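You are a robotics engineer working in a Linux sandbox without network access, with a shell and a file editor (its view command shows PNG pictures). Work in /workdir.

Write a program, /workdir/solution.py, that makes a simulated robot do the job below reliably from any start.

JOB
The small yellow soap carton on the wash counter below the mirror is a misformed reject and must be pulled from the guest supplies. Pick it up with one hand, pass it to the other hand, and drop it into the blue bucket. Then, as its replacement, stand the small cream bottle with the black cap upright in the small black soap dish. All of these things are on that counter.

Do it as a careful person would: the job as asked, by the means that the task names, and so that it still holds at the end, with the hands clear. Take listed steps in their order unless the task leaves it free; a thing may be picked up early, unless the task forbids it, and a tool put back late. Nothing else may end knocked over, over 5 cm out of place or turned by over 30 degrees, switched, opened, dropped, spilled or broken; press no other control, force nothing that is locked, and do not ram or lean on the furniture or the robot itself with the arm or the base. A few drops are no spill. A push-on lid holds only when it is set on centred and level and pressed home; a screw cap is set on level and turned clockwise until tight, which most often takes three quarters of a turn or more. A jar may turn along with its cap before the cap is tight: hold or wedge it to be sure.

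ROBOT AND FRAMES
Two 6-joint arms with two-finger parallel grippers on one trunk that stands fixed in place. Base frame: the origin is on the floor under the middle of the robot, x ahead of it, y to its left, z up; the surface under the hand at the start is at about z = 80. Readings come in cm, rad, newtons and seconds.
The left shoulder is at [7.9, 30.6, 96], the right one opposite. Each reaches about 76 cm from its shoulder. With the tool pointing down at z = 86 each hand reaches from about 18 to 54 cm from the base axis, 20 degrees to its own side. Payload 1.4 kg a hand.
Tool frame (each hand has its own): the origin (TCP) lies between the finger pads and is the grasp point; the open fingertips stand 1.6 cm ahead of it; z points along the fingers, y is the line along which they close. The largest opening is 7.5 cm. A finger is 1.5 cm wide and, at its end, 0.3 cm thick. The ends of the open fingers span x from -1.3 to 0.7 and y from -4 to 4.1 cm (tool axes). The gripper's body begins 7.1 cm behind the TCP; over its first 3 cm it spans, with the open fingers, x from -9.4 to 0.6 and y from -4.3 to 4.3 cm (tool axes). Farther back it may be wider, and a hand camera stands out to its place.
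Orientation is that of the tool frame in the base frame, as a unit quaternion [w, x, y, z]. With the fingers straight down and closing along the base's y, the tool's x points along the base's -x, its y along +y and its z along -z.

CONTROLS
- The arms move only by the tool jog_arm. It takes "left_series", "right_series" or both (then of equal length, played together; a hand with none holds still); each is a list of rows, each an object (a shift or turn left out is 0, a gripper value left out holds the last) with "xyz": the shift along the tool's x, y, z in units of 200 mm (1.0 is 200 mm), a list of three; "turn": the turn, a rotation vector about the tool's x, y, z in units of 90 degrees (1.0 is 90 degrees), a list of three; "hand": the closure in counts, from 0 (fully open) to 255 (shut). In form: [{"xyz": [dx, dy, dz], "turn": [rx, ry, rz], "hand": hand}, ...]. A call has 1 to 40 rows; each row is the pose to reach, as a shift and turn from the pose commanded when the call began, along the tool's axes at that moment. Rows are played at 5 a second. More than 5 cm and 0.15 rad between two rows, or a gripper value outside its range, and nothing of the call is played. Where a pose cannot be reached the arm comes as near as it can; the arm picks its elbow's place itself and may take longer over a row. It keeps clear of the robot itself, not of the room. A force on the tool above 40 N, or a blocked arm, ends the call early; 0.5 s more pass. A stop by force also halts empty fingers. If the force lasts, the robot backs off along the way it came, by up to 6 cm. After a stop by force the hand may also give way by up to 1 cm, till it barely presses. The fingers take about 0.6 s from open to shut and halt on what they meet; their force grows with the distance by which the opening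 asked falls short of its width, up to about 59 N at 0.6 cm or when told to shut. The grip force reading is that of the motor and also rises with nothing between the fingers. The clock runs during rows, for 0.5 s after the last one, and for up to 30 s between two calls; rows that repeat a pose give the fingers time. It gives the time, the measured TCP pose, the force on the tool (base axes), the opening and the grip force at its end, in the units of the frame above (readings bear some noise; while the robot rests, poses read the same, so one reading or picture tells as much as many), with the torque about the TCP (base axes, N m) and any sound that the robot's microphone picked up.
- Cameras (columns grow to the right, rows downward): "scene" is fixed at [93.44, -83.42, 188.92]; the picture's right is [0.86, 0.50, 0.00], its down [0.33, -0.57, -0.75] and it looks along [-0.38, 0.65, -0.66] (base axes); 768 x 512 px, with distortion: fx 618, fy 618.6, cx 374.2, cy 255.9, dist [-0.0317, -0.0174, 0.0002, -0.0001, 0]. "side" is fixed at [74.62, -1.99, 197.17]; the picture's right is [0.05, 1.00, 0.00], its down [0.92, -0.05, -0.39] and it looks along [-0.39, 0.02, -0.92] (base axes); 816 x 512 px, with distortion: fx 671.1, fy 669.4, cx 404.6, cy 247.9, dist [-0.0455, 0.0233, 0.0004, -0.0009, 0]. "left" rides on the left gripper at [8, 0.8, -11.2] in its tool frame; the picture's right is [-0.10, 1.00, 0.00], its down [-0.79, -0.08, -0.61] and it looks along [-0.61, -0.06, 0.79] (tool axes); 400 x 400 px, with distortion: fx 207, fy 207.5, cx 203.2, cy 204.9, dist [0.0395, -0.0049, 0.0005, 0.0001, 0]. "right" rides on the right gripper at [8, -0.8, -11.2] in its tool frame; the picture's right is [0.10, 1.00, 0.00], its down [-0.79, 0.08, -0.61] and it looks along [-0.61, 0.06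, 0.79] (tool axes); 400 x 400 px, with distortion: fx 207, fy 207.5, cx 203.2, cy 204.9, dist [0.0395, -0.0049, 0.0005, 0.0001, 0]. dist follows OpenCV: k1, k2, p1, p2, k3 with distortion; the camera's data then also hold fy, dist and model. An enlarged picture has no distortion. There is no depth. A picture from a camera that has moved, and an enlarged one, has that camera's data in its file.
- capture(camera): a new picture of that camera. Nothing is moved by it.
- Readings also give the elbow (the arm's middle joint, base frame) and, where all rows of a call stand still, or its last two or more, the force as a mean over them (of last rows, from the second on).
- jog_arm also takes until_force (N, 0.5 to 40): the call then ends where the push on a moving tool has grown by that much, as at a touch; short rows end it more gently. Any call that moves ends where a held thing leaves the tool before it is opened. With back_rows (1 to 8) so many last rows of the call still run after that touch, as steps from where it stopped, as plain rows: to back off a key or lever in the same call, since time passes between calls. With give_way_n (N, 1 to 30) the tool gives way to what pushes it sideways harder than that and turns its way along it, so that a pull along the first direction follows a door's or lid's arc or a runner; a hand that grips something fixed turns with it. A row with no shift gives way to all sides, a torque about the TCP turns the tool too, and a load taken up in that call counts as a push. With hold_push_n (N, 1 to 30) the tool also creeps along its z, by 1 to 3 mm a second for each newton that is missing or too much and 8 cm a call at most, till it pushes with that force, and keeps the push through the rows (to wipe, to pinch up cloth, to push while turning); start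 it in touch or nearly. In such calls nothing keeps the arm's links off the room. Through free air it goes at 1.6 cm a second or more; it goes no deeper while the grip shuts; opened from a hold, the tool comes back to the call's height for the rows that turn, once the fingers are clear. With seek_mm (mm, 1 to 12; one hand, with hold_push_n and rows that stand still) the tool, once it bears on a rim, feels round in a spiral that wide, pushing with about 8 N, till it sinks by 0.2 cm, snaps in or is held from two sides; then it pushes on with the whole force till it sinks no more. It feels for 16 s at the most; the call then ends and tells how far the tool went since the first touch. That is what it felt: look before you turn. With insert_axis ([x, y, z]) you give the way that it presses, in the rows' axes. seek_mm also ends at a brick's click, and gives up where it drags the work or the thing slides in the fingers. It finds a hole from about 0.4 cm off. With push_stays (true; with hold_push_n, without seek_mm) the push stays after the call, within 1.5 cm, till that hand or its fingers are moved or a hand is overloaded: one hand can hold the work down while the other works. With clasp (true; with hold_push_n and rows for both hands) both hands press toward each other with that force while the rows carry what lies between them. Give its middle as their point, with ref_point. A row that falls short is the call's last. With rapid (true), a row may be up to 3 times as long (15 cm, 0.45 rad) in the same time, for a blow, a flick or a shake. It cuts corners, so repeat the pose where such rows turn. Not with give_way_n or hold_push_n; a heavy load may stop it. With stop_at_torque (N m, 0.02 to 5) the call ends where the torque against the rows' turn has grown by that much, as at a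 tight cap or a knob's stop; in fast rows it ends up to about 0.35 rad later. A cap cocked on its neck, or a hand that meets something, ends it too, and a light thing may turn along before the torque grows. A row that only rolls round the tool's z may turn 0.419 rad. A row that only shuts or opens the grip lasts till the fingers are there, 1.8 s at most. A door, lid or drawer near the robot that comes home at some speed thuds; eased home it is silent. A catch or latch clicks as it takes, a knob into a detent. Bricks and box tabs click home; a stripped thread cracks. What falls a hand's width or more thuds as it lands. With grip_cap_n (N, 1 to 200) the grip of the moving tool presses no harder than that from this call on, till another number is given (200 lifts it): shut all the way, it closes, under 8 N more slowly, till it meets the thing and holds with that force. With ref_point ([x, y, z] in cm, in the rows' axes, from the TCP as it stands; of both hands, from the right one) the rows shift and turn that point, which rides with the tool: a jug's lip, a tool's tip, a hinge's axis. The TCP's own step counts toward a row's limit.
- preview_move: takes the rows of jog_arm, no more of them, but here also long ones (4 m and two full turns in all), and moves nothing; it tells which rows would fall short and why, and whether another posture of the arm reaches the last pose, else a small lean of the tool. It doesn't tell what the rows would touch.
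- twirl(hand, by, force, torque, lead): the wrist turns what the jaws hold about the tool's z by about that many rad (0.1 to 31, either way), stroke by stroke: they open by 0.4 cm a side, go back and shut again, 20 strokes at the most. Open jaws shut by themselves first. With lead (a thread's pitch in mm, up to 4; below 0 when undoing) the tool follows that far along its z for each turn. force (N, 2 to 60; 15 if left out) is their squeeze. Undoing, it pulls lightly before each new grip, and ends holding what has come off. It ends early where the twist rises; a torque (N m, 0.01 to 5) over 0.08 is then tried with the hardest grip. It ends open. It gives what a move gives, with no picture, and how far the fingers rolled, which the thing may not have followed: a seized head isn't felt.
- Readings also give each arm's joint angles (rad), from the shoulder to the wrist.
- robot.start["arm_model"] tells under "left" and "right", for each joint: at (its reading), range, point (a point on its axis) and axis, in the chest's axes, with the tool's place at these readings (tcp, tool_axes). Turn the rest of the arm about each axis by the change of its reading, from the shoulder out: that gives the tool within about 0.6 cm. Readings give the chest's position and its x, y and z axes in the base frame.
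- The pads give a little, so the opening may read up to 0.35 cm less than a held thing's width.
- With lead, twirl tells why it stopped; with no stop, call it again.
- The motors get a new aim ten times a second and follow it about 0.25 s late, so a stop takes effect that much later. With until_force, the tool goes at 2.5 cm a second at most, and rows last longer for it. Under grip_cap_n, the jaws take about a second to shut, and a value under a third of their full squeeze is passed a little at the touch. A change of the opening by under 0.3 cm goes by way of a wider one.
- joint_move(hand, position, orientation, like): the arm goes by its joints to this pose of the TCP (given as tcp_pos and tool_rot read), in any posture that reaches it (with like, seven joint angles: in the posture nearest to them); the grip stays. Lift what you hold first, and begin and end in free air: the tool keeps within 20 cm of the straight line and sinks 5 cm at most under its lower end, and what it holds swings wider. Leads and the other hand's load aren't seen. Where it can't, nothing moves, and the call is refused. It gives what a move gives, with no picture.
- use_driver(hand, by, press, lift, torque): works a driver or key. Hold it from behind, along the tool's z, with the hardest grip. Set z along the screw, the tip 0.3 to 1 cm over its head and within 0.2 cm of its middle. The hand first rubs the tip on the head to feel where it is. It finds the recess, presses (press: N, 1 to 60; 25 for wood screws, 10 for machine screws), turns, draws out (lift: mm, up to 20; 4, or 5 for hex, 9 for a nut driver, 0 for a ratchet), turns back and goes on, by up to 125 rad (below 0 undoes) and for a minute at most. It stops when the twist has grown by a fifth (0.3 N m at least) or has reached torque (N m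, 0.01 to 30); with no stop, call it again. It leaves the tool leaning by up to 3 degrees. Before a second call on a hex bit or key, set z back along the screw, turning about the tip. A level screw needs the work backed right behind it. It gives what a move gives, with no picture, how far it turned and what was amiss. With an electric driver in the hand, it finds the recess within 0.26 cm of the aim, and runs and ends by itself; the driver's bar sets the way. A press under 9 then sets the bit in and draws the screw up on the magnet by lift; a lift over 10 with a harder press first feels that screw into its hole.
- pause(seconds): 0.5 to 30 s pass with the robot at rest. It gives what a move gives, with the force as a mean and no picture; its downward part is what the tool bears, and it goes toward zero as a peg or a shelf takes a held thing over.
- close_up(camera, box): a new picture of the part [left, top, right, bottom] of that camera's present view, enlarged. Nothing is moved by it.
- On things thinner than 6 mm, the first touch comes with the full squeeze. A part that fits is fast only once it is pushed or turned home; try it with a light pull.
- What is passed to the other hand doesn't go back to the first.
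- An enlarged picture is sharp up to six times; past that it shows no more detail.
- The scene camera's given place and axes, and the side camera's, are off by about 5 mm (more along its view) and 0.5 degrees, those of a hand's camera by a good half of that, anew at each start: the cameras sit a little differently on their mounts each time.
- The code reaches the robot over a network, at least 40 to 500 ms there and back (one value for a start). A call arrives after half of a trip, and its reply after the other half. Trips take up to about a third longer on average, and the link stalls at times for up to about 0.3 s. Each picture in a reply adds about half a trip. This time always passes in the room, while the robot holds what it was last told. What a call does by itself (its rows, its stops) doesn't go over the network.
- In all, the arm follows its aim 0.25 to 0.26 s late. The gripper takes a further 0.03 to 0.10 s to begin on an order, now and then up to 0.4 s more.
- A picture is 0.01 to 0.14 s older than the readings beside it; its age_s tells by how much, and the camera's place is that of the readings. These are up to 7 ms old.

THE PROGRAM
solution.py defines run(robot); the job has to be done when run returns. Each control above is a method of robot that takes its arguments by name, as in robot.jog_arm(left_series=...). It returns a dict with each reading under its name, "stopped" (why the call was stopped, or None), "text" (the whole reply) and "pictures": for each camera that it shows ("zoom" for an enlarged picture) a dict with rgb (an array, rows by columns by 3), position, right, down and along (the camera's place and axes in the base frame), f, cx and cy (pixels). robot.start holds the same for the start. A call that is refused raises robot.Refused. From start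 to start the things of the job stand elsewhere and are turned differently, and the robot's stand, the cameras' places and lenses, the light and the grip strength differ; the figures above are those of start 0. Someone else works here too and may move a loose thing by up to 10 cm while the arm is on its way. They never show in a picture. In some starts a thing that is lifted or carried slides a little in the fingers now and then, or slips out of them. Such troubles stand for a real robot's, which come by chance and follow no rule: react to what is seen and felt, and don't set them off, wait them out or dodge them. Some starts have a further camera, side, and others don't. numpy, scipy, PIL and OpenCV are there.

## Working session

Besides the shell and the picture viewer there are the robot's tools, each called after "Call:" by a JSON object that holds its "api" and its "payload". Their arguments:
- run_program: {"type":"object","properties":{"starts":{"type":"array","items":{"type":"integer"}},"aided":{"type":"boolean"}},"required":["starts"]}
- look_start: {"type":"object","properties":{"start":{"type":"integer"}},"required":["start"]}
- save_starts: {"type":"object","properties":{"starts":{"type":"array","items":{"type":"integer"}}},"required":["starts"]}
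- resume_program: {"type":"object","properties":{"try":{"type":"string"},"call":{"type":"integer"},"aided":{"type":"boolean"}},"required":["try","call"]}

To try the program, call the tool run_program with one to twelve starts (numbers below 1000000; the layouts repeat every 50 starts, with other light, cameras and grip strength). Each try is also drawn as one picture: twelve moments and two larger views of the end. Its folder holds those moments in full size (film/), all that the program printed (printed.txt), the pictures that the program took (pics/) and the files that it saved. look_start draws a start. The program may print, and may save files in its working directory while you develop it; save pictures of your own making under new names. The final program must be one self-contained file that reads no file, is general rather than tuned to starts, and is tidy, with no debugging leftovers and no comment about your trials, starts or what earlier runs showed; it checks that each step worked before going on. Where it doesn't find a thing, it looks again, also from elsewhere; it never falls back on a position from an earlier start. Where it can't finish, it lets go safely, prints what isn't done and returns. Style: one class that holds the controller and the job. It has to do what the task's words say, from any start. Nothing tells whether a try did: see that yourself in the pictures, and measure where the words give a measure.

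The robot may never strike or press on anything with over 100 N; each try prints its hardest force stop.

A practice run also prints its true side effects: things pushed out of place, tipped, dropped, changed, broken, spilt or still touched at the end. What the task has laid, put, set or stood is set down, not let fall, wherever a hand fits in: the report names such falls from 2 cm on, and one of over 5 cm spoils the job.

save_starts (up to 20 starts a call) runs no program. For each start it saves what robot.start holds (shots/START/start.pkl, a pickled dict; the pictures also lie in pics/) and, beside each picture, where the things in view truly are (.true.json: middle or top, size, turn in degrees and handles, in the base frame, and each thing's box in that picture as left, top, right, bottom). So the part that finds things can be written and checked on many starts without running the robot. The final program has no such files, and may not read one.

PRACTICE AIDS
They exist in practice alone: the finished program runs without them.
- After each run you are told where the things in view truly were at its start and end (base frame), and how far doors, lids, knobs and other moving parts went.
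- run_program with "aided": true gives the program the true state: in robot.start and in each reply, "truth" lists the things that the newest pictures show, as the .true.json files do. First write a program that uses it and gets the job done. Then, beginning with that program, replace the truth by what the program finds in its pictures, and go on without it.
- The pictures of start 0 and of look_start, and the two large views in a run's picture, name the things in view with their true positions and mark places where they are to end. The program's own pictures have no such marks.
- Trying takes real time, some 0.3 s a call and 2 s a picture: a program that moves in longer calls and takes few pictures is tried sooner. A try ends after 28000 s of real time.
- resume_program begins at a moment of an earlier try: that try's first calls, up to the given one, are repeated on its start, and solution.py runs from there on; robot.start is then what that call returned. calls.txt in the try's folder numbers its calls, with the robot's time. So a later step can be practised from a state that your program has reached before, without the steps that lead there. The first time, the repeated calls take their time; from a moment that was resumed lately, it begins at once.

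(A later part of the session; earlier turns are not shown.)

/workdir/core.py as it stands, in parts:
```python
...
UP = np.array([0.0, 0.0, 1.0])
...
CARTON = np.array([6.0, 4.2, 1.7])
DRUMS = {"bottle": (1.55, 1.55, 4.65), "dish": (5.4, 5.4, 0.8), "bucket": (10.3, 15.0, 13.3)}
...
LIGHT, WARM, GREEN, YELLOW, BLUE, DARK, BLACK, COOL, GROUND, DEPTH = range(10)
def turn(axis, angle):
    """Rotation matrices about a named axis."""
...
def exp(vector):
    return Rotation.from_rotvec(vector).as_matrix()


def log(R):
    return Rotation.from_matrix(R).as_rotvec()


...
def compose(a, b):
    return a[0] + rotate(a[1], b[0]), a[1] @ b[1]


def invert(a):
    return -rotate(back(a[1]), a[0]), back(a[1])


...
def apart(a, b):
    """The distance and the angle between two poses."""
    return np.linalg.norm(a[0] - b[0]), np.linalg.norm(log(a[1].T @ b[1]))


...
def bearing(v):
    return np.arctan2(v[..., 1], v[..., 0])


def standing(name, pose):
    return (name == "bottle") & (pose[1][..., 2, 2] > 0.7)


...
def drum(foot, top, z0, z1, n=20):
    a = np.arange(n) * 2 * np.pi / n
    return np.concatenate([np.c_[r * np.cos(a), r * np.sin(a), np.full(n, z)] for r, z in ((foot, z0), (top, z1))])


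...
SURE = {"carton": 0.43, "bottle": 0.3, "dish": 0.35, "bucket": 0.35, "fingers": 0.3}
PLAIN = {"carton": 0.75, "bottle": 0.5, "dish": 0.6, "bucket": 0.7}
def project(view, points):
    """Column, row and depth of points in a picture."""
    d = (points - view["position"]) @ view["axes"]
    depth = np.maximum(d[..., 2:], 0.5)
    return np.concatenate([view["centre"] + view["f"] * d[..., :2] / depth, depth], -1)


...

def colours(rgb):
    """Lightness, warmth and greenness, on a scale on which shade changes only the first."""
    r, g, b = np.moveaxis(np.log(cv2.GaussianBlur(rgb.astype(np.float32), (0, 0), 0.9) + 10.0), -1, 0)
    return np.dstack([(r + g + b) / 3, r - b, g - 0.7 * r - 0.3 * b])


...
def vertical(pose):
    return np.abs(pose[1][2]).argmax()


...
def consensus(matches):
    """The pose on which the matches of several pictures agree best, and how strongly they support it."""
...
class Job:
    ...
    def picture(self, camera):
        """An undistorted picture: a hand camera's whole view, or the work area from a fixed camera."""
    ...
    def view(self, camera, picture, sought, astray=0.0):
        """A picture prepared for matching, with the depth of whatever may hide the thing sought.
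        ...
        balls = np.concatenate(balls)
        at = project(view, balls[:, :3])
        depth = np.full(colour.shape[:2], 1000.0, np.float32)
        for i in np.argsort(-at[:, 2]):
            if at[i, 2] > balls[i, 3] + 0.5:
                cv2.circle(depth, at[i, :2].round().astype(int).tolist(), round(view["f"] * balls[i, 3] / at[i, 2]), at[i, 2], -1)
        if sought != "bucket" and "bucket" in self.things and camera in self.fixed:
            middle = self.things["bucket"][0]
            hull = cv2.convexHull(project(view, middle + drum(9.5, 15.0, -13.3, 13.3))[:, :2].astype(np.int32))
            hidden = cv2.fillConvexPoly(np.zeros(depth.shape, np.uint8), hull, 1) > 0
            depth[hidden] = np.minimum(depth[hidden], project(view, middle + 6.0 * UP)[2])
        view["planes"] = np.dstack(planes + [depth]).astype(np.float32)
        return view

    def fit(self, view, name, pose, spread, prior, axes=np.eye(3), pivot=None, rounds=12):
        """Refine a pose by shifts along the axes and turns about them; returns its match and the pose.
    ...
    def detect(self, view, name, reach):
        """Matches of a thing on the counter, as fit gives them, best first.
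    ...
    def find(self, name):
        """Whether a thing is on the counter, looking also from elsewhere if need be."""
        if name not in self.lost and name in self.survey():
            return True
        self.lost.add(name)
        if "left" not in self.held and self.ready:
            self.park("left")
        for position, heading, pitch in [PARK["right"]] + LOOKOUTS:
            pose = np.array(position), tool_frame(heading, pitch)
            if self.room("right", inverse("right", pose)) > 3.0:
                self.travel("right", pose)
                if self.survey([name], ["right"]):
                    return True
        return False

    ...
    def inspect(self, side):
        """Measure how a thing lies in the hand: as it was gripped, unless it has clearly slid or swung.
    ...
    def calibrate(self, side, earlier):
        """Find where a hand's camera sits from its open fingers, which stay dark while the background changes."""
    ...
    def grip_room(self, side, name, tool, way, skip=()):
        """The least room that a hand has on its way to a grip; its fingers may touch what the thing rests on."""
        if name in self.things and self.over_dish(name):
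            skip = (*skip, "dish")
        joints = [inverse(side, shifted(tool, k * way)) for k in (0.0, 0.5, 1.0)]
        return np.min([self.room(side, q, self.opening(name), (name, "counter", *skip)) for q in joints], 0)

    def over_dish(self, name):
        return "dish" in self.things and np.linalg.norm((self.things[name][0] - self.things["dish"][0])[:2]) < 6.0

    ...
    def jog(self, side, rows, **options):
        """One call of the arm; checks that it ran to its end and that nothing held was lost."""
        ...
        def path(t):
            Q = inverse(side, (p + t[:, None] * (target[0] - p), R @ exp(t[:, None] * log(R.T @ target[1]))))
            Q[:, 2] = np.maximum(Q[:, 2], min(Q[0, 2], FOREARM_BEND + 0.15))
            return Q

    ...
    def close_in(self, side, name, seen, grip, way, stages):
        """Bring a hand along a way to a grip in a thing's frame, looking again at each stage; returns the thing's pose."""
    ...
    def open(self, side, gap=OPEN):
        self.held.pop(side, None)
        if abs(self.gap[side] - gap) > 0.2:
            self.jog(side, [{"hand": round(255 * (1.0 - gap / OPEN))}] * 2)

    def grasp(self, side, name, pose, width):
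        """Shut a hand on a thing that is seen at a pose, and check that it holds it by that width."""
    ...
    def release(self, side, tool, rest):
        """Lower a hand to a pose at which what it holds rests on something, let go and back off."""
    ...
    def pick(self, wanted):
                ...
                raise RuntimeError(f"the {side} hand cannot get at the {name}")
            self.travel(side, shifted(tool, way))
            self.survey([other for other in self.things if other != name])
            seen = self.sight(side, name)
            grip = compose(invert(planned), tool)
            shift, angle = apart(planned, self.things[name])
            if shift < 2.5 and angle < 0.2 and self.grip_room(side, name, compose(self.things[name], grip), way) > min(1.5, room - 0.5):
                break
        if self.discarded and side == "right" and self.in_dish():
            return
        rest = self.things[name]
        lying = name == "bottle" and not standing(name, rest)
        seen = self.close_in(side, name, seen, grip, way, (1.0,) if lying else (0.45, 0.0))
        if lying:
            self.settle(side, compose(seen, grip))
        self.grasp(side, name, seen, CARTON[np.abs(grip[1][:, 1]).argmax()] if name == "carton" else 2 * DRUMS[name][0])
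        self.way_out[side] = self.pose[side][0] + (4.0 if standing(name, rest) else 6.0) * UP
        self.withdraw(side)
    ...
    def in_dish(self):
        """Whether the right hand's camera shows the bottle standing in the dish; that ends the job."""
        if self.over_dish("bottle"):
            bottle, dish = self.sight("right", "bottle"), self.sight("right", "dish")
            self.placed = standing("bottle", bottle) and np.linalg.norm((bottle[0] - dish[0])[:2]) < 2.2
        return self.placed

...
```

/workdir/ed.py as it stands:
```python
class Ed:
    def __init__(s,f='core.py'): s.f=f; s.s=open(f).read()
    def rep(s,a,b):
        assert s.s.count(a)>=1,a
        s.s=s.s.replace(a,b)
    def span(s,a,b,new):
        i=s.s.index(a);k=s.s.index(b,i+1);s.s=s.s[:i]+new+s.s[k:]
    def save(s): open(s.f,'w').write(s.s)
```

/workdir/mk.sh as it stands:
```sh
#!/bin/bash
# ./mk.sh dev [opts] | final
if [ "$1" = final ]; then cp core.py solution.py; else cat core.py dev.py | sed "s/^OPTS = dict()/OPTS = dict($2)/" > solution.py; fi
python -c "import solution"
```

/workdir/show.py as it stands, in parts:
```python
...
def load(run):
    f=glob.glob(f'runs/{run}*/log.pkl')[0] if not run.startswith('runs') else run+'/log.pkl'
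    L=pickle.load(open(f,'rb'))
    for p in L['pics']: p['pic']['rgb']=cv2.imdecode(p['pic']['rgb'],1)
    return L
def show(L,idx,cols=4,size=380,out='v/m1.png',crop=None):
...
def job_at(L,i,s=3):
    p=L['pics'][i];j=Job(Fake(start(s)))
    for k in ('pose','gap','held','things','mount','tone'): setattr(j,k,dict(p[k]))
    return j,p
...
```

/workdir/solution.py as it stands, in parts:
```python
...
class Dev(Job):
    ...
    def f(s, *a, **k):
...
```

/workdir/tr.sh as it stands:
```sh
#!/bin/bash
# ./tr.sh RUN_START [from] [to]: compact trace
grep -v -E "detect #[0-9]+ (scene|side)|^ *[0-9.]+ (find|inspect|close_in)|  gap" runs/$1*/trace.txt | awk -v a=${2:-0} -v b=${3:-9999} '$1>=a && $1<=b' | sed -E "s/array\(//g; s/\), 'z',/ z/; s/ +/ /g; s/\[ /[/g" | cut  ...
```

View /workdir/v/m2.png

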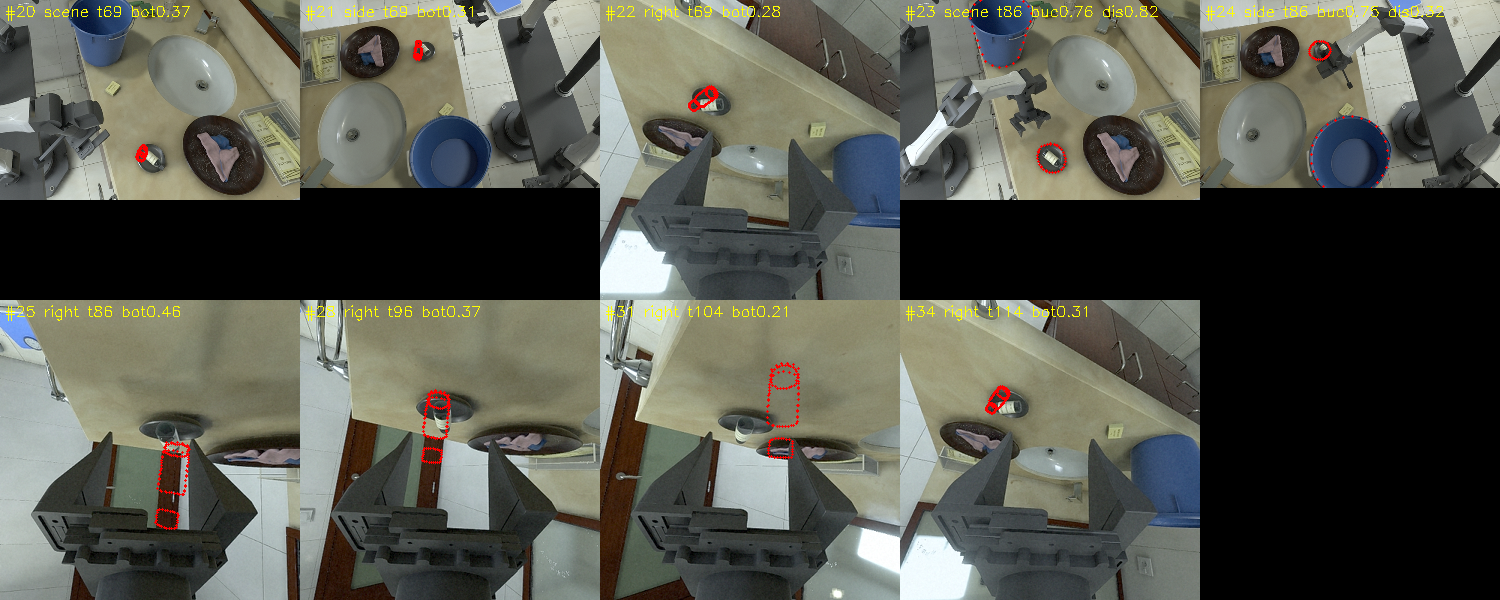

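View /workdir/v/m1.png

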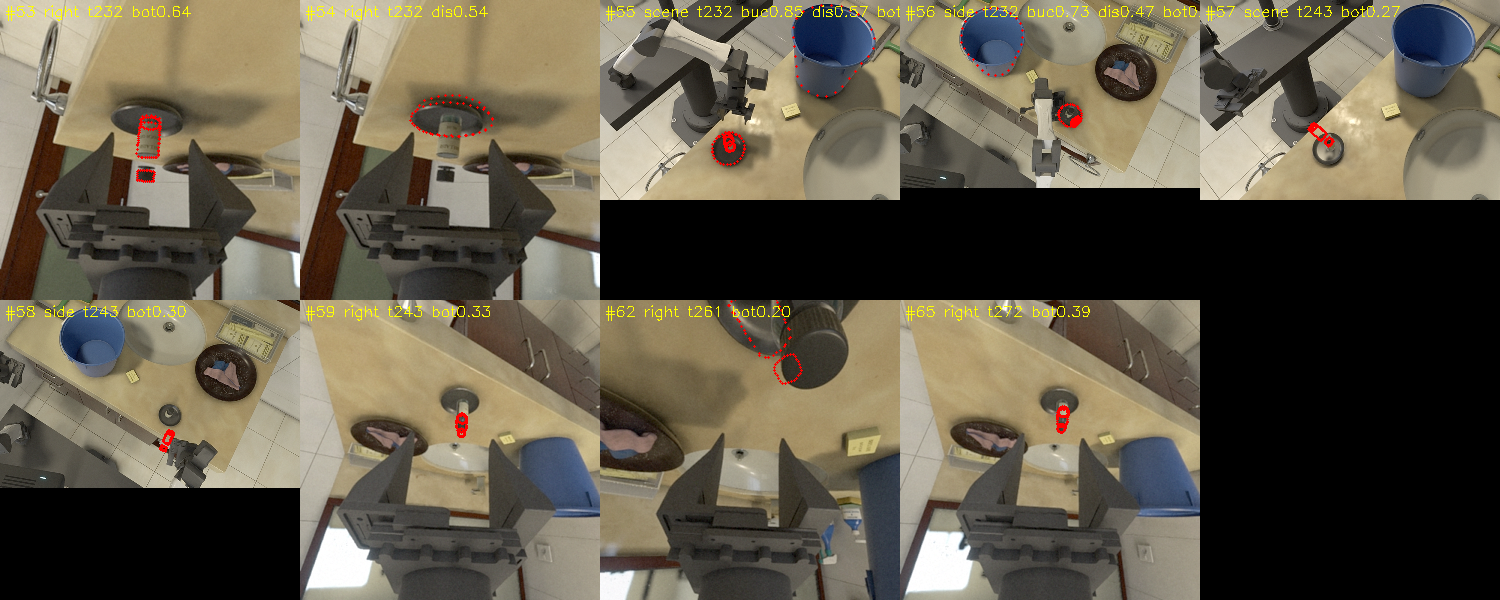

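```bash
cd /workdir; cat > /tmp/e.py <<'EOF'
import sys; sys.path.insert(0,'/workdir')
from ed import Ed
e=Ed()
e.rep('''def colours(rgb):''','''def silhouette(view, points, shape):
    """The pixels within the hull of some points."""
    hull = cv2.convexHull(project(view, points)[:, :2].astype(np.int32))
    return cv2.fillConvexPoly(np.zeros(shape, np.uint8), hull, 1) > 0


def colours(rgb):''')
e.span('''            hull = cv2.convexHull(project(view, middle + drum''','''            depth[hidden] =''','''            hidden = silhouette(view, middle + drum(9.5, 15.0, -13.3, 13.3), depth.shape)
''')
e.rep('''        view["planes"] = np.dstack''','''        if sought != "dish" and self.over_dish(sought):
            planes[GROUND][silhouette(view, self.things["dish"][0] + drum(6.5, 6.5, -0.8, 0.8), depth.shape)] = 1.0
        view["planes"] = np.dstack''')
e.rep('''        if name in self.things and self.over_dish(name):''','''        if self.over_dish(name):''')
e.rep('''        return "dish" in self.things and np.linalg.norm((self.things[name][0] - self.things["dish"][0])[:2]) < 6.0''',
'''        return {name, "dish"} <= set(self.things) and np.linalg.norm((self.things[name][0] - self.things["dish"][0])[:2]) < 6.5''')
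e.rep('''            self.placed = standing("bottle", bottle) and np.linalg.norm((bottle[0] - dish[0])[:2]) < 2.2''',
'''            beyond, beside, _ = np.abs((bottle[0] - dish[0]) @ turn("z", bearing(self.pose["right"][1][:, 2])))
            self.placed = standing("bottle", bottle) and beyond < 4.2 and beside < 2.2''')
e.rep('''                break
        if self.discarded and side''','''                break
        else:
            self.lost.add(name)
            raise RuntimeError(f"the {side} hand is not sure where the {name} is")
        if self.discarded and side''')
e.save()
EOF
python /tmp/e.py; cat > t_det.py <<'EOF'
from show import *
L=load(sys.argv[1]);name=sys.argv[3] if len(sys.argv)>3 else 'bottle'
NAMES = {'carton': 'soap box', 'bottle': 'shower gel bottle', 'dish': 'soap dish', 'bucket': 'bucket'}
L['fits']=[];idx=[]
for grp in sys.argv[2].split(','):
    a=[int(x) for x in grp.split('-')];M=[]
    for i in range(a[0],a[-1]+1):
        j,p=job_at(L,i);j.lost=set(p['lost']);j.edge=p['edge']
        v=j.view(p['cam'],p['pic'],name);r=j.detect(v,name,13.0);M.append(r);idx.append(i)
        T=[t for t in p['truth'] or [] if t['name']==NAMES[name] and 'centre' in t];T=np.array(T[0]['centre']) if T else np.zeros(3)
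        print(i,p['cam'],[(round(float(x[0]),2),(x[2][0]-T).round(1).tolist(),int(vertical(x[2]))) for x in r[:3]])
        if r: L['fits'].append(dict(index=i,name=name,score=r[0][0],pose=r[0][1],lens={k:x for k,x in v.items() if k!='planes'}))
    s,P=consensus(M);print('  ->',round(s,2),(P[0]-T).round(1),vertical(P))
show(L,idx,5 if len(idx)>8 else min(4,len(idx)),300 if len(idx)>8 else 380)
EOF
export OMP_NUM_THREADS=1 OPENBLAS_NUM_THREADS=1 MALLOC_TRIM_THRESHOLD_=1000000000 MALLOC_MMAP_THRESHOLD_=1000000000; python t_det.py 017_start17 57-59;  python t_det.py 017_start14 20-22; python t_det.py 017_start6 20-22; grep -n "detect #.*right bottle" runs/017_start14/trace.txt | head -12 | cut -c1-120
```

```text
57 scene [(0.28, [-2.3, -1.2, -3.5], 0), (0.28, [2.1, -1.0, -3.5], 0), (0.23, [2.8, 1.3, -0.3], 2)]
58 side [(0.3, [-10.8, -5.4, -3.5], 0), (0.26, [-0.4, 3.2, -0.3], 2), (0.25, [-0.0, 3.1, -0.3], 2)]
59 right [(0.58, [1.3, -0.6, -0.9], 2), (0.39, [4.6, 1.7, -3.4], 0), (0.39, [6.0, 1.8, -3.5], 0)]
  -> 0.59 [ 1.4 -0.5 -0.9] 2
20 right [(0.54, [0.2, 0.2, 0.2], 2), (0.53, [0.2, 0.2, 0.2], 2), (0.21, [4.6, 3.6, 0.4], 2)]
21 scene [(0.54, [0.5, -0.2, -0.9], 0), (0.35, [2.5, 2.0, -0.9], 0), (0.31, [2.2, 4.1, 2.2], 2)]
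22 side [(0.43, [-2.2, 1.0, -0.9], 0), (0.3, [1.1, 2.5, -0.9], 0), (0.27, [-3.5, 3.3, 2.2], 2)]
  -> 0.68 [-0.6  0.3 -0.9] 0
20 scene [(0.37, [-4.8, 3.1, 2.2], 2), (0.34, [-0.5, 0.6, -0.9], 0), (0.26, [-1.5, 2.3, -0.9], 0)]
21 side [(0.5, [-0.5, 0.2, -0.9], 0), (0.32, [2.2, 0.8, -0.9], 0), (0.26, [-4.7, 3.5, 2.2], 2)]
22 right [(0.42, [-0.9, 3.1, -1.1], 0), (0.28, [-1.2, -1.4, -0.8], 0), (0.26, [-6.3, -3.3, 2.1], 2)]
  -> 0.62 [-0.6  0.  -0.9] 0
47:  21.7   detect #16 right bottle 0.60 [ 59.   -12.6   84.68] err [0.2  0.6  0.18] swing [0.4 1.9 0. ]
74:  62.0   detect #23 right bottle 0.35 [ 57.04 -31.3   81.37] err [ 1.64 -1.4  -1.03] swing [0.6 0.9 0. ]
84:  82.5   detect #26 right bottle 0.36 [ 58.31 -30.21  81.27] err [ 2.91 -0.31 -1.13] swing [-0.2  1.2  0. ]
93:  90.3   detect #29 right bottle 0.36 [ 60.95 -28.23  84.26] err [5.55 1.67 1.86] swing [ 0.2 -0.2 -0. ]
102: 101.4   detect #32 right bottle 0.32 [ 61.49 -31.62  84.6 ] err [ 6.09 -1.72  2.2 ] swing [-1.3 -0.3  0. ]
111: 109.7   detect #35 right bottle 0.36 [ 64.86 -37.24  85.38] err [ 9.46 -7.34  2.98] swing [-0.3 -0.1 -0. ]
129: 128.6   detect #40 right bottle 0.34 [ 56.62 -31.4   81.36] err [ 1.22 -1.5  -1.04] swing [0.8 0.5 0. ]
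140: 151.6   detect #43 right bottle 0.35 [ 58.19 -29.86  81.44] err [ 2.79  0.04 -0.96] swing [-0.5  1.1  0. ]
149: 161.1   detect #46 right bottle 0.36 [ 58.38 -30.25  81.31] err [ 2.98 -0.35 -1.09] swing [-0.5  2.1 -0. ]
150: 161.1   detect #47 right bottle 0.37 [ 58.43 -30.2   81.29] err [ 3.03 -0.3  -1.11] swing [-0.8  2.6  0. ]
173: 198.2   detect #54 right bottle 0.26 [ 55.83 -30.44  81.51] err [ 0.43 -2.54 -0.89] swing [ 0.1 -0.  -0. ]
183: 215.5   detect #57 right bottle 0.42 [ 57.26 -28.09  81.32] err [ 1.86 -0.19 -1.08] swing [ 0.5 -0.3 -0. ]
```

```bash
cd /workdir; ./mk.sh dev topple=2
```

```text
(no output)
```

Call:
{"api": "run_program", "payload": {"starts": [6,64,19], "aided": true}}

```text
start 6: the program ran to its end; ended at 561 s after 255 calls; force stops 0; side effects: none; picture: runs/018_start6/film.png
truly, at the start (base frame, cm): soap box middle [50.9, -1.5, 80.8], turned 40.0 degrees; bucket middle [51.1, 22.1, 93.2], turned 90.0 degrees; shower gel bottle middle [61.1, 2.5, 84.5], turned 17.0 degrees; soap dish top [56.9, -35.0, 80.5], turned -123.0 degrees; soap dish middle [56.9, -35.0, 80.8], turned -123.0 degrees; towel ring middle [36.0, -45.0, 67.0], turned to 0.0 degrees (shut 0.0, open 100.0); bucket handle middle [64.4, 22.1, 103.8], turned to 93.0 degrees (shut 93.0, open -93.0); squeegee middle [75.3, 51.8, 81.2], turned 90.0 degrees; bottle cap middle [61.1, 2.5, 88.6], turned 17.0 degrees; top drawer middle [63.2, 45.2, 58.0], slid to 0.0 (shut 0.0, open 38.0)
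truly, at the end (base frame, cm): soap box middle [50.9, -1.5, 80.8], turned 40.0 degrees; bucket middle [51.1, 22.1, 93.2], turned 90.0 degrees; shower gel bottle middle [55.0, -33.7, 85.0], turned -119.0 degrees; soap dish top [55.3, -34.0, 80.5], turned -125.0 degrees; bottle cap middle [55.0, -33.7, 89.1], turned -119.0 degrees; soap dish middle [55.3, -34.0, 80.8], turned -125.0 degrees; towel ring middle [36.0, -45.0, 67.0], turned to 0.0 degrees (shut 0.0, open 100.0); bucket handle middle [64.4, 22.1, 103.8], turned to 93.0 degrees (shut 93.0, open -93.0)
truly, parts that move: towel ring turns from 0 (shut) to 100 (open) degrees: 0 at the start, 0 to 0 on the way, 0 at the end; bucket handle turns from 93 (shut) to -93 (open) degrees: 93 at the start, 93 to 93 on the way, 93 at the end; top drawer slides from 0 (shut) to 380 (open) mm: 0 at the start, 0 to 0 on the way, 0 at the end; basin stopper slides from 0 (shut) to 13 (open) mm: 13 at the start, 13 to 13 on the way, 13 at the end; amenity box lid turns from 0 (shut) to 100 (open) degrees: -0 at the start, -0 to -0 on the way, -0 at the end
Setback: the right hand does not see the bottle where it was
Setback: the right hand does not see the bottle where it was
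Setback: the right hand does not see the bottle where it was
Setback: the right hand does not see the bottle where it was
Setback: the right hand does not see the bottle where it was
Setback: the right hand cannot get at the bottle
Setback: the right hand did not get to its place
Setback: the right hand does not see the bottle where it was
END 560.6 passed True discarded True placed True pics 146

start 64: the program ran to its end; ended at 273 s after 130 calls; force stops 0; side effects: none; picture: runs/018_start64/film.png
truly, at the start (base frame, cm): soap box middle [44.9, -14.8, 80.8], turned -96.0 degrees; bucket middle [55.6, 16.5, 93.2], turned 86.0 degrees; shower gel bottle middle [58.8, -13.2, 84.5], turned -15.0 degrees; soap dish top [54.2, -29.1, 80.5], turned 87.0 degrees; soap dish middle [54.2, -29.1, 80.8], turned 87.0 degrees; bottle cap middle [58.8, -13.2, 88.6], turned -15.0 degrees; towel ring middle [36.0, -45.0, 67.0], turned to 0.0 degrees (shut 0.0, open 100.0); bucket handle middle [68.8, 15.6, 103.8], turned to 93.0 degrees (shut 93.0, open -93.0)
truly, at the end (base frame, cm): soap box middle [44.9, -14.8, 80.8], turned -96.0 degrees; bucket middle [55.6, 16.5, 93.2], turned 86.0 degrees; shower gel bottle middle [53.9, -28.9, 85.0], turned 58.0 degrees; soap dish top [54.2, -29.1, 80.5], turned 87.0 degrees; bottle cap middle [53.9, -28.9, 89.1], turned 58.0 degrees; soap dish middle [54.2, -29.1, 80.8], turned 87.0 degrees; towel ring middle [36.0, -45.0, 67.0], turned to 0.0 degrees (shut 0.0, open 100.0)
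truly, parts that move: towel ring turns from 0 (shut) to 100 (open) degrees: 0 at the start, 0 to 0 on the way, 0 at the end; bucket handle turns from 93 (shut) to -93 (open) degrees: 93 at the start, 93 to 93 on the way, 93 at the end; basin stopper slides from 0 (shut) to 13 (open) mm: 13 at the start, 13 to 13 on the way, 13 at the end
END 273.0 passed True discarded True placed True pics 61

start 19: the program ran to its end; ended at 506 s after 218 calls; force stops 0; side effects: gel tipped; picture: runs/018_start19/film.png
truly, at the start (base frame, cm): soap box middle [63.1, -8.2, 80.8], turned 125.0 degrees; bucket middle [59.8, 28.6, 93.2], turned 0.0 degrees; shower gel bottle middle [63.7, 6.7, 84.5], turned 176.0 degrees; soap dish top [45.6, -21.0, 80.5], turned -8.0 degrees; soap dish middle [45.6, -21.0, 80.8], turned -8.0 degrees; towel ring middle [36.0, -40.0, 67.0], turned to 0.0 degrees (shut 0.0, open 100.0); bucket handle middle [59.7, 15.3, 103.8], turned to 93.0 degrees (shut 93.0, open -93.0); bottle cap middle [63.7, 6.7, 88.6], turned 176.0 degrees; cleaning cloth middle [83.6, -34.5, 81.8], its own corners [[82.1, -26.4, 80.7], [83.5, -38.7, 81.4], [83.6, -33.8, 83.1], [83.0, -29.6, 80.9]], 35% lying open
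truly, at the end (base frame, cm): soap box middle [63.1, -8.2, 80.8], turned 125.0 degrees; bucket middle [59.8, 28.6, 93.2], turned 0.0 degrees; shower gel bottle middle [46.5, -24.3, 82.8], turned 148.0 degrees; soap dish top [45.5, -21.0, 80.5], turned -9.0 degrees; bottle cap middle [46.3, -28.3, 83.6], turned 148.0 degrees; soap dish middle [45.5, -21.0, 80.8], turned -9.0 degrees; towel ring middle [36.0, -40.0, 67.0], turned to 0.0 degrees (shut 0.0, open 100.0); bucket handle middle [59.7, 15.3, 103.8], turned to 93.0 degrees (shut 93.0, open -93.0)
truly, parts that move: towel ring turns from 0 (shut) to 100 (open) degrees: 0 at the start, 0 to 0 on the way, 0 at the end; bucket handle turns from 93 (shut) to -93 (open) degrees: 93 at the start, 93 to 93 on the way, 93 at the end; basin stopper slides from 0 (shut) to 13 (open) mm: 13 at the start, 13 to 13 on the way, 13 at the end
Setback: the right hand does not see the dish where it was
Setback: the right hand does not see the bottle where it was
Setback: the right hand does not see the bottle where it was
Setback: the right hand does not see the bottle where it was
Setback: the right hand does not see the bottle where it was
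Setback: the right hand does not see the bottle where it was
Setback: the right hand does not see the bottle where it was
Setback: the right hand does not see the bottle where it was
Setback: the right hand does not see the bottle where it was
Setback: the right hand does not see the bottle where it was
Setback: the right hand does not see the bottle where it was
Setback: the right hand does not see the bottle where it was
Not done: stand the bottle in the soap dish
END 506.1 passed True discarded True placed False pics 136
```

```bash
cd /workdir; T=$(grep TOPPLED runs/018_start19/trace.txt | awk '{print $1}'); ./tr.sh 018_start19 $T 190 | grep -v "travel left\|move right\|open right\|32., -32" | cut -c1-110; echo; T=$(grep TOPPLED runs/018_start6/trace.txt | awk '{print $1}'); ./tr.sh 018_start6 $T 160 | grep -v "travel left\|move right\|open right\|32., -32" | cut -c1-110
```

```text
 61.9 TOPPLED
 70.5 detect #23 right bottle 0.39 [49.8 -20.18 81.52] err [3.5 0.02 -0.88] swing [0.3 0.4 0. ]
 70.5 pick bottle
 78.7 travel right ([47.95, -19.93, 88.41] z [0.61, -0.33, -0.72]))
 84.3 detect #26 right bottle 0.41 [51.82 -23.45 80.86] err [5.52 -3.25 -1.54] swing [-0.1 0.5 0. ]
 84.3 travel right ([51.56, -23.3 , 87.62] z [0.6 , -0.35, -0.72]))
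 91.2 detect #29 right bottle 0.49 [50.59 -22.79 81.06] err [4.29 -2.59 -1.34] swing [-0.2 0.4 -0. ]
 91.2 detect #30 right bottle 0.49 [50.39 -22.92 81.25] err [4.09 -2.72 -1.15] swing [1.8 -0. 0. ]
 91.2 detect #31 right dish 0.34 [46.94 -21.5 82.26] err [1.44 -0.5 1.46] swing [0.2 0.3 0. ]
 91.2 !! the right hand does not see the dish where it was
 101.5 detect #34 right dish 0.72 [45.98 -21.5 81.12] err [0.48 -0.5 0.32] swing [0.2 -1.6 0. ]
 101.5 pick bottle
 101.5 travel right ([46.7 , -19.68, 88.32] z [0.54, -0.43, -0.72]))
 110.3 detect #39 right bottle 0.33 [50.61 -21.25 81.57] err [4.31 -1.05 -0.83] swing [0.3 0.3 0. ]
 110.3 travel right ([50.45, -20.99, 88.33] z [0.37, -0.58, -0.72]))
 117.2 detect #42 right bottle 0.46 [48.36 -22.01 81.55] err [2.06 -1.81 -0.85] swing [-0.9 2.9 -0. ]
 117.2 travel right ([48.59, -22.2 , 88.32] z [0.54, -0.43, -0.72]))
 123.8 detect #45 right bottle 0.40 [47.13 -20.53 82.63] err [0.83 -0.33 0.23] swing [0. -0.5 0. ]
 123.8 detect #46 right bottle 0.40 [46.78 -20.51 82.84] err [0.48 -0.31 0.44] swing [0.8 -1.1 -0. ]
 123.8 detect #47 right dish 0.62 [45.57 -20.65 81.13] err [0.07 0.35 0.33] swing [-0.4 0.6 0. ]
 133.1 fit #48 right bottle 0.38 [47.04 -20.6 83. ] err [0.74 -0.4 0.6 ] swing [0.8 0.5 0. ]
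 136.8 grasp right bottle ([47.04, -20.6 , 83. ] z [0.83, -0.56, -0.01])) 3.1
 142.5 grip [0.51 -0. 0.12] [0. -46. -0.] true [5.02 0.21 4.06] tilt 85
 142.5 set_down right
 142.5 travel right ([48.57, -40.34, 84.99] z [0.17, 0.68, -0.71])) 
 154.3 grip [0.51 -0. 0.12] [0. -46. -0.] true [-11.44 7.33 15.21] tilt 85
 154.3 release right ([48.57, -40.34, 81.99] z [0.17, 0.68, -0.71])) ([48.5 , -40.61, 81.55]), 'z', [0.24, 0.9
 161.6 pick bottle
 166.5 travel right ([48.57, -40.32, 88.42] z [-0.13, -0.51, -0.85]))
 173.1 detect #53 right bottle 0.39 [46.27 -39.81 80.98] err [-0.03 0.39 -0.52] swing [-1. -0.4 -0. ]
 173.1 travel right ([46.36, -39.52, 87.75] z [0.21, 0.66, -0.72]))
 181.6 detect #56 right bottle 0.38 [46.71 -40.04 81.47] err [0.41 0.16 -0.03] swing [-0.8 0.5 0. ]
 186.4 fit #57 right bottle 0.40 [46.53 -40.29 81.61] err [0.23 -0.09 0.11] swing [-0.3 -0.1 -0. ]
```

```bash
cd /workdir; ./tr.sh 018_start19 186 400 | grep -v "travel left\|move right\|open right\|32., -32" | cut -c1-110 | head -42; echo; ./tr.sh 018_start6 50 200 | grep -v "travel left\|move right\|open right\|32., -32" | cut -c1-110 | head -30
```

```text
 186.4 fit #57 right bottle 0.40 [46.53 -40.29 81.61] err [0.23 -0.09 0.11] swing [-0.3 -0.1 -0. ]
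 190.2 grasp right bottle ([46.53, -40.29, 81.61] z [0.25, 0.97, -0.02])) 3.1
 195.9 grip [0.26 0. 0.09] [-0. -46. 0.] true [4.03 0.15 4.16] tilt 91
 195.9 set_down right
 195.9 travel right ([48.53, -40.94, 84.8 ] z [0.17, 0.67, -0.72])) 
 200.6 grip [0.26 0. 0.09] [-0. -46. 0.] true [2.48 2.3 2.79] tilt 91
 200.6 release right ([48.53, -40.94, 81.8 ] z [0.17, 0.67, -0.72])) ([48.5 , -41.06, 81.55]), 'z', [0.24, 0.9
 207.6 pick bottle
 211.6 travel right ([48.57, -40.77, 88.42] z [-0.13, -0.51, -0.85]))
 218.0 detect #62 right bottle 0.46 [48.76 -41.05 81.2 ] err [-0.14 0.35 -0.4 ] swing [0.2 -0.9 -0. ]
 223.0 fit #63 right bottle 0.47 [48.88 -40.99 81.02] err [-0.02 0.41 -0.58] swing [0.3 -0.1 -0. ]
 231.0 grasp right bottle ([48.88, -40.99, 81.02] z [0.22, 0.97, 0.01])) 3.1
 236.8 fit #64 right bottle 0.45 [48.48 -40.92 85.84] err [-0.22 0.28 -0.16] swing [-2.8 0.7 -0.4]
 236.8 fit #64 right bottle 0.45 [48.48 -40.93 85.84] err [-0.22 0.27 -0.16] swing [-2.9 0.7 -0.4]
 236.8 grip [0.2 0.16 0.65] [0. -119. 0.] true [0.44 -0.12 0.64] tilt 90
 236.8 stand_bottle
 236.8 travel right ([46.87, -30.06, 89.48] z [0.23, 0.84, -0.49]))
 250.0 fit #65 right bottle 0.62 [46.86 -29.91 88.97] err [-0.14 -0.31 0.57] swing [-5.9 0.2 -0.1]
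 250.0 grip [0.32 0.09 0.56] [-1. -114. -1.] true [0.59 0.06 1.16] tilt 6
 250.0 travel right ([44.54, -24.91, 89.51] z [0.24, 0.89, -0.4 ]))
 255.1 fit #68 right bottle 0.67 [44.7 -24.63 89.13] err [-0.1 -0.23 0.63] swing [-3.6 0.6 0.1]
 255.1 grip [0.36 0.12 0.47] [-2. -110. -1.] true [0.81 0.07 0.97] tilt 12
 255.1 detect #69 right dish 0.65 [45.37 -21.02 81.15] err [-0.13 -0.02 0.35] swing [-0.5 -3.2 0. ]
 261.0 fit #70 right dish 0.60 [45.76 -21.27 81.27] err [0.26 -0.27 0.47] swing [0.3 -0.3 0. ]
 261.0 fit #71 right bottle 0.63 [45.52 -21.23 87.08] err [-0.18 -0.53 0.78] swing [-1.8 0.2 -0.1]
 261.0 grip [0.37 0.09 0.31] [-2. -108. -1.] true [0.9 0.09 1.12] tilt 15
 261.0 release right ([45.52, -21.46, 86.06] z [0.27, 0.92, -0.3 ])) ([45.37, -21.02, 85.5 ]), 'z', [0., 0., 1
 270.0 detect #72 right bottle 0.22 [44.77 -20.81 85.5 ] err [-1.73 3.49 2.7 ] swing [-0.6 -1.7 -0. ]
 270.0 !! the right hand does not see the bottle where it was
 278.4 detect #75 right bottle 0.39 [50.6 -22.84 81.5 ] err [4.1 1.46 -1.3 ] swing [0.5 0.2 0. ]
 278.4 pick bottle
 286.7 travel right ([46.68, -24.65, 88.32] z [0.11, 0.69, -0.72]))
 292.0 detect #78 right bottle 0.29 [46.94 -24.8 81.48] err [0.44 -0.5 -1.32] swing [-0.1 -0.9 -0. ]
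 292.0 !! the right hand does not see the bottle where it was
 300.8 detect #81 right bottle 0.37 [50.68 -22.52 81.47] err [4.18 1.78 -1.33] swing [-0.2 0.1 0. ]
 300.8 pick bottle
 300.8 travel right ([46.65, -24.61, 88.32] z [0.1 , 0.69, -0.72]))
 313.6 detect #84 right bottle 0.27 [47.09 -24.71 81.5 ] err [0.59 -0.41 -1.3 ] swing [-0.5 -0.2 -0. ]
 313.6 !! the right hand does not see the bottle where it was
 322.8 detect #87 right bottle 0.39 [49.5 -23.12 81.6 ] err [3. 1.18 -1.2 ] swing [-1.7 -0.7 -0. ]
 322.8 pick bottle
 322.8 travel right ([47.58, -24.19, 88.32] z [0.1 , 0.69, -0.72]))
```

```bash
cd /workdir; cat > t_tilt.py <<'EOF'
from show import *
for run in sorted(sum([glob.glob(f'runs/{r}_start*') for r in sys.argv[1].split(',')],[])):
    L=pickle.load(open(run+'/log.pkl','rb'));out=[];first=None
    for i,p in enumerate(L['pics']):
        h=p['held'].get('right')
        if not h or h[0]!='bottle': first=None;continue
        if p['cam']!='right': continue
        if first is None: first=h[1];out.append('|')
        T=[t for t in p['truth'] or [] if t['name']=='shower gel bottle' and 'centre' in t]
        R=p['pose']['right'][1]
        d=np.degrees(np.arctan2(h[1][1][0,2],h[1][1][2,2])-np.arctan2(first[1][0,2],first[1][2,2]))
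        est=np.degrees(np.arccos(np.clip((R@h[1][1])[2,2],-1,1)))
        if T and T[0]['tilt']<45: out.append(f"d{d:.0f}/e{est:.0f}/T{T[0]['tilt']:.0f}")
    print(run[5:],' '.join(out))
EOF
python t_tilt.py 011,012,013,015,016,017,018 | sed 's/| |/|/g; s/| |/|/g'
```

```text
011_start1 | d0/e4/T1 d-1/e1/T2 d-1/e1/T2 d-0/e0/T2 d-0/e2/T1 d-1/e2/T1
011_start10 | d0/e2/T1 d1/e1/T2 d1/e1/T2 d0/e1/T2 d0/e2/T2 d-1/e3/T2
011_start11 | d0/e2/T0 d-2/e0/T3 d-2/e0/T3 d-2/e0/T3 d-2/e1/T3 d-1/e1/T3 | d0/e1/T1 d-3/e0/T2 d-3/e0/T2 d-3/e1/T2 d-3/e1/T3 d-3/e1/T3
011_start12 | d0/e3/T1 d-2/e1/T3 d-2/e1/T3 d-4/e2/T3 d-4/e5/T3 d-5/e5/T3 d-5/e2/T2 d-5/e2/T3 d-5/e1/T4 d-5/e1/T4
011_start13 | d0/e2/T2 d-2/e1/T0 d-2/e1/T0 d-3/e2/T0 d-3/e1/T3 d-3/e1/T3
011_start2 | d0/e3/T0 d-2/e1/T5 d-2/e0/T4 d-2/e0/T4 d-6/e4/T4 d-6/e4/T3 d-6/e4/T3
012_start14 
012_start15 | d0/e6/T2 d1/e1/T6 d2/e1/T8 d2/e1/T8 d2/e2/T8 d2/e6/T2 d2/e6/T2 d2/e6/T4 d2/e6/T4
012_start16 | d0/e4/T1 d-2/e0/T5 d-2/e0/T6 d-2/e0/T6 d-3/e1/T6 d-3/e4/T3 d-3/e3/T3
012_start17 | d0/e2/T2 d-1/e1/T1 d-0/e0/T1 d-0/e0/T1 d1/e2/T1 d1/e1/T0 d1/e1/T0
012_start18 | d0/e2/T2 d-0/e1/T2 d-1/e0/T3 d-1/e0/T3 d-1/e0/T3 d-1/e3/T1 d-2/e3/T1
012_start19 | d0/e1/T2 d3/e1/T4 d0/e1/T3 d0/e1/T3 d-2/e2/T3 d-2/e2/T0 d-3/e3/T0
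013_start0 | d0/e2/T1 d-1/e1/T6 | d0/e8/T1 d0/e0/T7 d0/e0/T7 d0/e0/T7 d0/e5/T5 d0/e5/T5
013_start14 | d0/e3/T2 d0/e0/T2 d1/e0/T3 d2/e0/T3 d2/e2/T1 d2/e2/T1
013_start16 | d0/e4/T2 d0/e0/T5 d-4/e0/T8 d-4/e0/T8 d-4/e4/T5 d-4/e4/T5
013_start18 | d0/e3/T1 d2/e1/T2 d3/e0/T3 d3/e0/T3 d3/e4/T1 d3/e4/T1
013_start3 | d0/e5/T2 d1/e0/T4 d-2/e1/T4 d-3/e2/T4 d-3/e2/T1 d-3/e2/T1
013_start7 | d0/e2/T4 | d0/e1/T1 d-4/e1/T5 d-6/e0/T8 d-6/e1/T8 d-6/e3/T5 d-6/e3/T5
015_start0 | d0/e4/T3 d-1/e0/T5 d-2/e0/T4 d-2/e1/T4 d-2/e3/T2 d-2/e3/T2
015_start11 | d0/e4/T1 d-2/e0/T6 d-4/e2/T6 d-4/e0/T8 d-4/e0/T8
015_start14 | d0/e3/T2 d8/e0/T10 d7/e1/T8 d10/e4/T8 d10/e1/T10 d10/e1/T10
015_start15 | d0/e7/T1 d3/e0/T6 d3/e0/T7 d4/e0/T7 d4/e5/T5 d4/e5/T5
015_start2 | d0/e4/T1 d-1/e0/T6 d-6/e1/T9 d-8/e3/T9 d-8/e4/T12 d-8/e4/T11 d-8/e4/T11
015_start7 | d0/e1/T2 d-4/e1/T5 d-6/e0/T8 d-8/e2/T8 d-8/e3/T7 d-8/e4/T6 d-8/e4/T6
016_start10 | d0/e1/T1
016_start13 | d0/e1/T2
016_start14 | d0/e4/T2 | d0/e3/T2 d1/e1/T2 d1/e0/T2 d2/e1/T2 d2/e1/T2 d2/e1/T2
016_start5 | d0/e4/T1
017_start14 | d0/e4/T2 | d0/e2/T1 d-0/e0/T2 d-0/e0/T1 d-0/e0/T1 d-0/e1/T2 d-0/e1/T2
017_start17 | d0/e2/T1 | d0/e1/T1 d-2/e0/T3 d-4/e0/T5 d-4/e0/T5 d-4/e2/T4 d-4/e2/T4
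017_start6 | d0/e4/T1 | d0/e2/T1 d-1/e1/T0 d-2/e0/T1 d-3/e1/T1 d-3/e1/T3 d-3/e3/T5 d-3/e3/T5
018_start19 | d0/e0/T2 | d3/e1/T6 d9/e0/T12 d12/e4/T12 d12/e3/T15 d12/e3/T15
018_start6 | d0/e4/T2 | d0/e2/T1 d-0/e1/T1 d-1/e1/T1 d-2/e1/T1 d-2/e3/T3 d-2/e3/T3
018_start64 | d0/e4/T1 | d0/e2/T1 d-3/e0/T2 d-3/e1/T2 d-3/e0/T2 d-3/e1/T3 d-3/e1/T3
```

```bash
cd /workdir; cat > t_tilt2.py <<'EOF'
from show import *
rows=[]
def axis(p):
    T={t['name']:t for t in p['truth'] or [] if 'centre' in t}
    if 'shower gel bottle' in T and 'bottle cap' in T:
        a=np.array(T['bottle cap']['centre'])-T['shower gel bottle']['centre'];return a/np.linalg.norm(a)
np.set_printoptions(precision=0,suppress=True)
for run in sorted(sum([glob.glob(f'runs/{r}_start*') for r in sys.argv[1].split(',')],[])):
    L=pickle.load(open(run+'/log.pkl','rb'));P=L['pics'];segs=[];cur=[]
    for i,p in enumerate(P):
        h=p['held'].get('right')
        if h and h[0]=='bottle': cur.append(i)
        elif cur: segs.append(cur);cur=[]
    for seg in segs:
        idx=[i for i in seg if P[i]['cam']=='right' and axis(P[i]) is not None]
        dish=[f for f in L['fits'] if f['index'] in seg and f['name']=='dish' and P[f['index']]['cam']=='right']
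        if not idx or not dish: continue
        g=P[seg[0]-1];last=P[idx[-1]];R=last['pose']['right'][1]
        true=R.T@axis(last)                      # true axis in the read tool frame at release
        seen0=P[seg[0]]['held']['right'][1][1][:,2]
        Rg=g['pose']['right'][1];a0=Rg@seen0
        lying=abs(a0[2])<.7
        a0=a0*[1,1,0] if lying else UP;A=Rg.T@a0/np.linalg.norm(a0)
        Rd=dish[-1]['pose'][1];sw=log(Rd)*[1,1,0]
        def err(belief,swing):   # tilt of the true axis when the belief is set along the swung vertical
            b=R@belief;t=R@true
            return np.degrees(np.cross(b,t)+swing)[:2]@turn('z',bearing(R[:,2]))[:2,:2]
        E=[err(A,0*sw),err(seen0,sw),err(last['held']['right'][1][1][:,2],sw),err(seen0,0*sw)];E.append((E[0]+E[1])/2)
        rows.append(E);print(run[5:],'lying' if lying else '     ',*E)
N=np.linalg.norm(rows,axis=-1);np.set_printoptions(precision=1)
print('A(read)  B(seen,no drift)  now  seen/level  mean(A,B)\nrms',np.sqrt((N**2).mean(0)),'max',N.max(0))
EOF
python t_tilt2.py 011,012,013,015,016,017,018
```

```text
011_start1       [2. 0.] [-0.  1.] [0. 2.] [-2.  0.] [1. 0.]
011_start10       [-1. -1.] [-2. -1.] [-0.  0.] [-1. -1.] [-2. -1.]
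011_start11       [ 0. -1.] [-1. -0.] [-1.  1.] [-1.  0.] [-1. -0.]
011_start11       [-2.  1.] [-1.  0.] [-2.  3.] [-2.  0.] [-1.  1.]
011_start12       [-1. -3.] [ 1. -3.] [1. 2.] [ 3. -2.] [-0. -3.]
011_start13       [-0. -1.] [ 0. -0.] [-0.  3.] [-1. -1.] [-0. -0.]
011_start2       [ 0. -3.] [-1. -3.] [-0.  3.] [ 3. -2.] [-0. -3.]
012_start15       [-3. -1.] [-1. -1.] [-1. -3.] [-7. -1.] [-2. -1.]
012_start16       [-0. -1.] [-1.  0.] [-1.  3.] [-4. -0.] [-0. -0.]
012_start17       [-1. -0.] [-0.  1.] [-0. -0.] [0. 0.] [-0.  0.]
012_start18       [ 1. -2.] [ 1. -3.] [-0. -1.] [ 4. -1.] [ 1. -3.]
012_start19       [ 1. -2.] [-0. -3.] [-0.  0.] [ 2. -1.] [ 0. -2.]
013_start0       [0. 1.] [1. 7.] [1. 7.] [7. 4.] [1. 4.]
013_start14       [-0. -0.] [ 0. -0.] [-0. -2.] [-0. -1.] [ 0. -0.]
013_start16       [-0.  1.] [-1.  2.] [-1.  6.] [-5.  3.] [-1.  1.]
013_start18       [ 1. -1.] [-2.  2.] [-1. -1.] [2. 2.] [-1.  0.]
013_start3       [ 1. -2.] [-1. -4.] [-2. -1.] [-2. -4.] [-0. -3.]
013_start7       [ 1. -1.] [-0. -3.] [-0.  3.] [0. 1.] [ 0. -2.]
015_start0       [ 2. -5.] [ 1. -4.] [-1. -2.] [ 5. -4.] [ 2. -4.]
015_start11       [ 1. -0.] [-1.  4.] [-1.  8.] [-1.  3.] [-0.  2.]
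015_start14       [ 0. -0.] [ 1. -0.] [ -2. -10.] [ 1. -2.] [ 0. -0.]
015_start15       [-1.  0.] [-2.  0.] [-2. -4.] [-7.  1.] [-1.  0.]
015_start2       [2. 0.] [-1.  4.] [-2. 11.] [3. 6.] [1. 2.]
015_start7       [ 1. -1.] [ 0. -4.] [1. 4.] [0. 2.] [ 1. -2.]
016_start14       [2. 0.] [-0.  1.] [-1. -1.] [-1.  2.] [1. 1.]
017_start14       [-1.  0.] [1. 2.] [2. 2.] [1. 0.] [0. 1.]
017_start17       [-1.  1.] [-1. -2.] [-1.  2.] [0. 1.] [-1. -0.]
017_start6       [-1.  1.] [1. 3.] [1. 7.] [-1.  1.] [-0.  2.]
018_start19 lying [ 3. -4.] [ 0. -4.] [  1. -16.] [ 3. -3.] [ 2. -4.]
018_start6       [ -1. -54.] [  1. -51.] [  1. -51.] [ -1. -54.] [  0. -52.]
018_start6       [-1.  1.] [-0.  3.] [-0.  5.] [-2. -0.] [-0.  2.]
018_start64       [ 1. -0.] [2. 0.] [1. 3.] [ 1. -1.] [ 2. -0.]
A(read)  B(seen,no drift)  now  seen/level  mean(A,B)
rms [ 9.7  9.4 10.4 10.3  9.5] max [53.7 51.  51.  54.2 52.3]
```

```bash
cd /workdir; cat > /tmp/e.py <<'EOF'
import sys; sys.path.insert(0,'/workdir')
from ed import Ed
e=Ed()
e.span('''        view = self.view(side, self.picture(side), name)
        tool, best''','''    def calibrate(''','''        view = self.view(side, self.picture(side), name)
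        tool, best, found = self.pose[side], SURE[name] - 0.08, grip
        axes = tool[1] @ turn("y", np.arctan2(grip[1][0, 2], grip[1][2, 2]))
        across, lean = (1.0, 0.03) if name == "carton" else (0.0, 0.06)
        for slide, swing, enough in ((0.25, 0.04, PLAIN[name] + 0.1), (1.2, 0.04, SURE[name]), (1.0, 0.25, 0.0)):
            spread = np.array([max(across * slide, 0.2), 0.15, slide, lean, swing, 0.03])
            score, seen, _ = self.fit(view, name, compose(tool, grip), spread, 1.25 * spread, axes, tool[0])
            if score > best + 0.08:
                best, found = score, compose(invert(tool), seen)
            if best > enough:
                break
        if name == "bottle" and apart(grip, found)[1] < 0.3:   # the picture is no judge of a small lean
            found = found[0], grip[1]
        self.held[side] = name, found

''')
e.span('''        across = R @ (R[1] *''','''        self.jog(side, [{"hand": 255}]''','''        if not standing(name, pose):   # the fingers turn it square to themselves
            across = R @ (R[1] * (np.abs(R[1]) > 0.7 if name == "carton" else [1, 1, 0]))
            R = exp(np.cross(across / np.linalg.norm(across), [0.0, 1.0, 0.0])) @ R
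''')
e.rep("(p * [1, 0, 1], squared)","(p * [1, 0, 1], R)")
e.rep('''        self.grasp(side, name, seen, CARTON[np.abs(grip[1][:, 1]).argmax()] if name == "carton" else 2 * DRUMS[name][0])
''','''        if name == "carton":
            self.grasp(side, name, seen, CARTON[np.abs(grip[1][:, 1]).argmax()])
        else:
            self.grasp(side, name, (seen[0], rest[1]), 2 * DRUMS[name][0])
''')
e.span('''        dish = self.close_in("right", "dish"''','''        if not self.in_dish():''','''
        def tool():
            return compose((compose(dish, seated)[0], seated[1]), invert(self.held["right"][1]))

        dish = self.close_in("right", "dish", dish, compose(invert(dish), tool()), 3.0 * UP, (0.45,))
        self.inspect("right")
        self.release("right", tool(), compose(self.things["dish"], seated))
''')
e.save()
EOF
python /tmp/e.py; ./mk.sh dev
```

```text
(no output)
```

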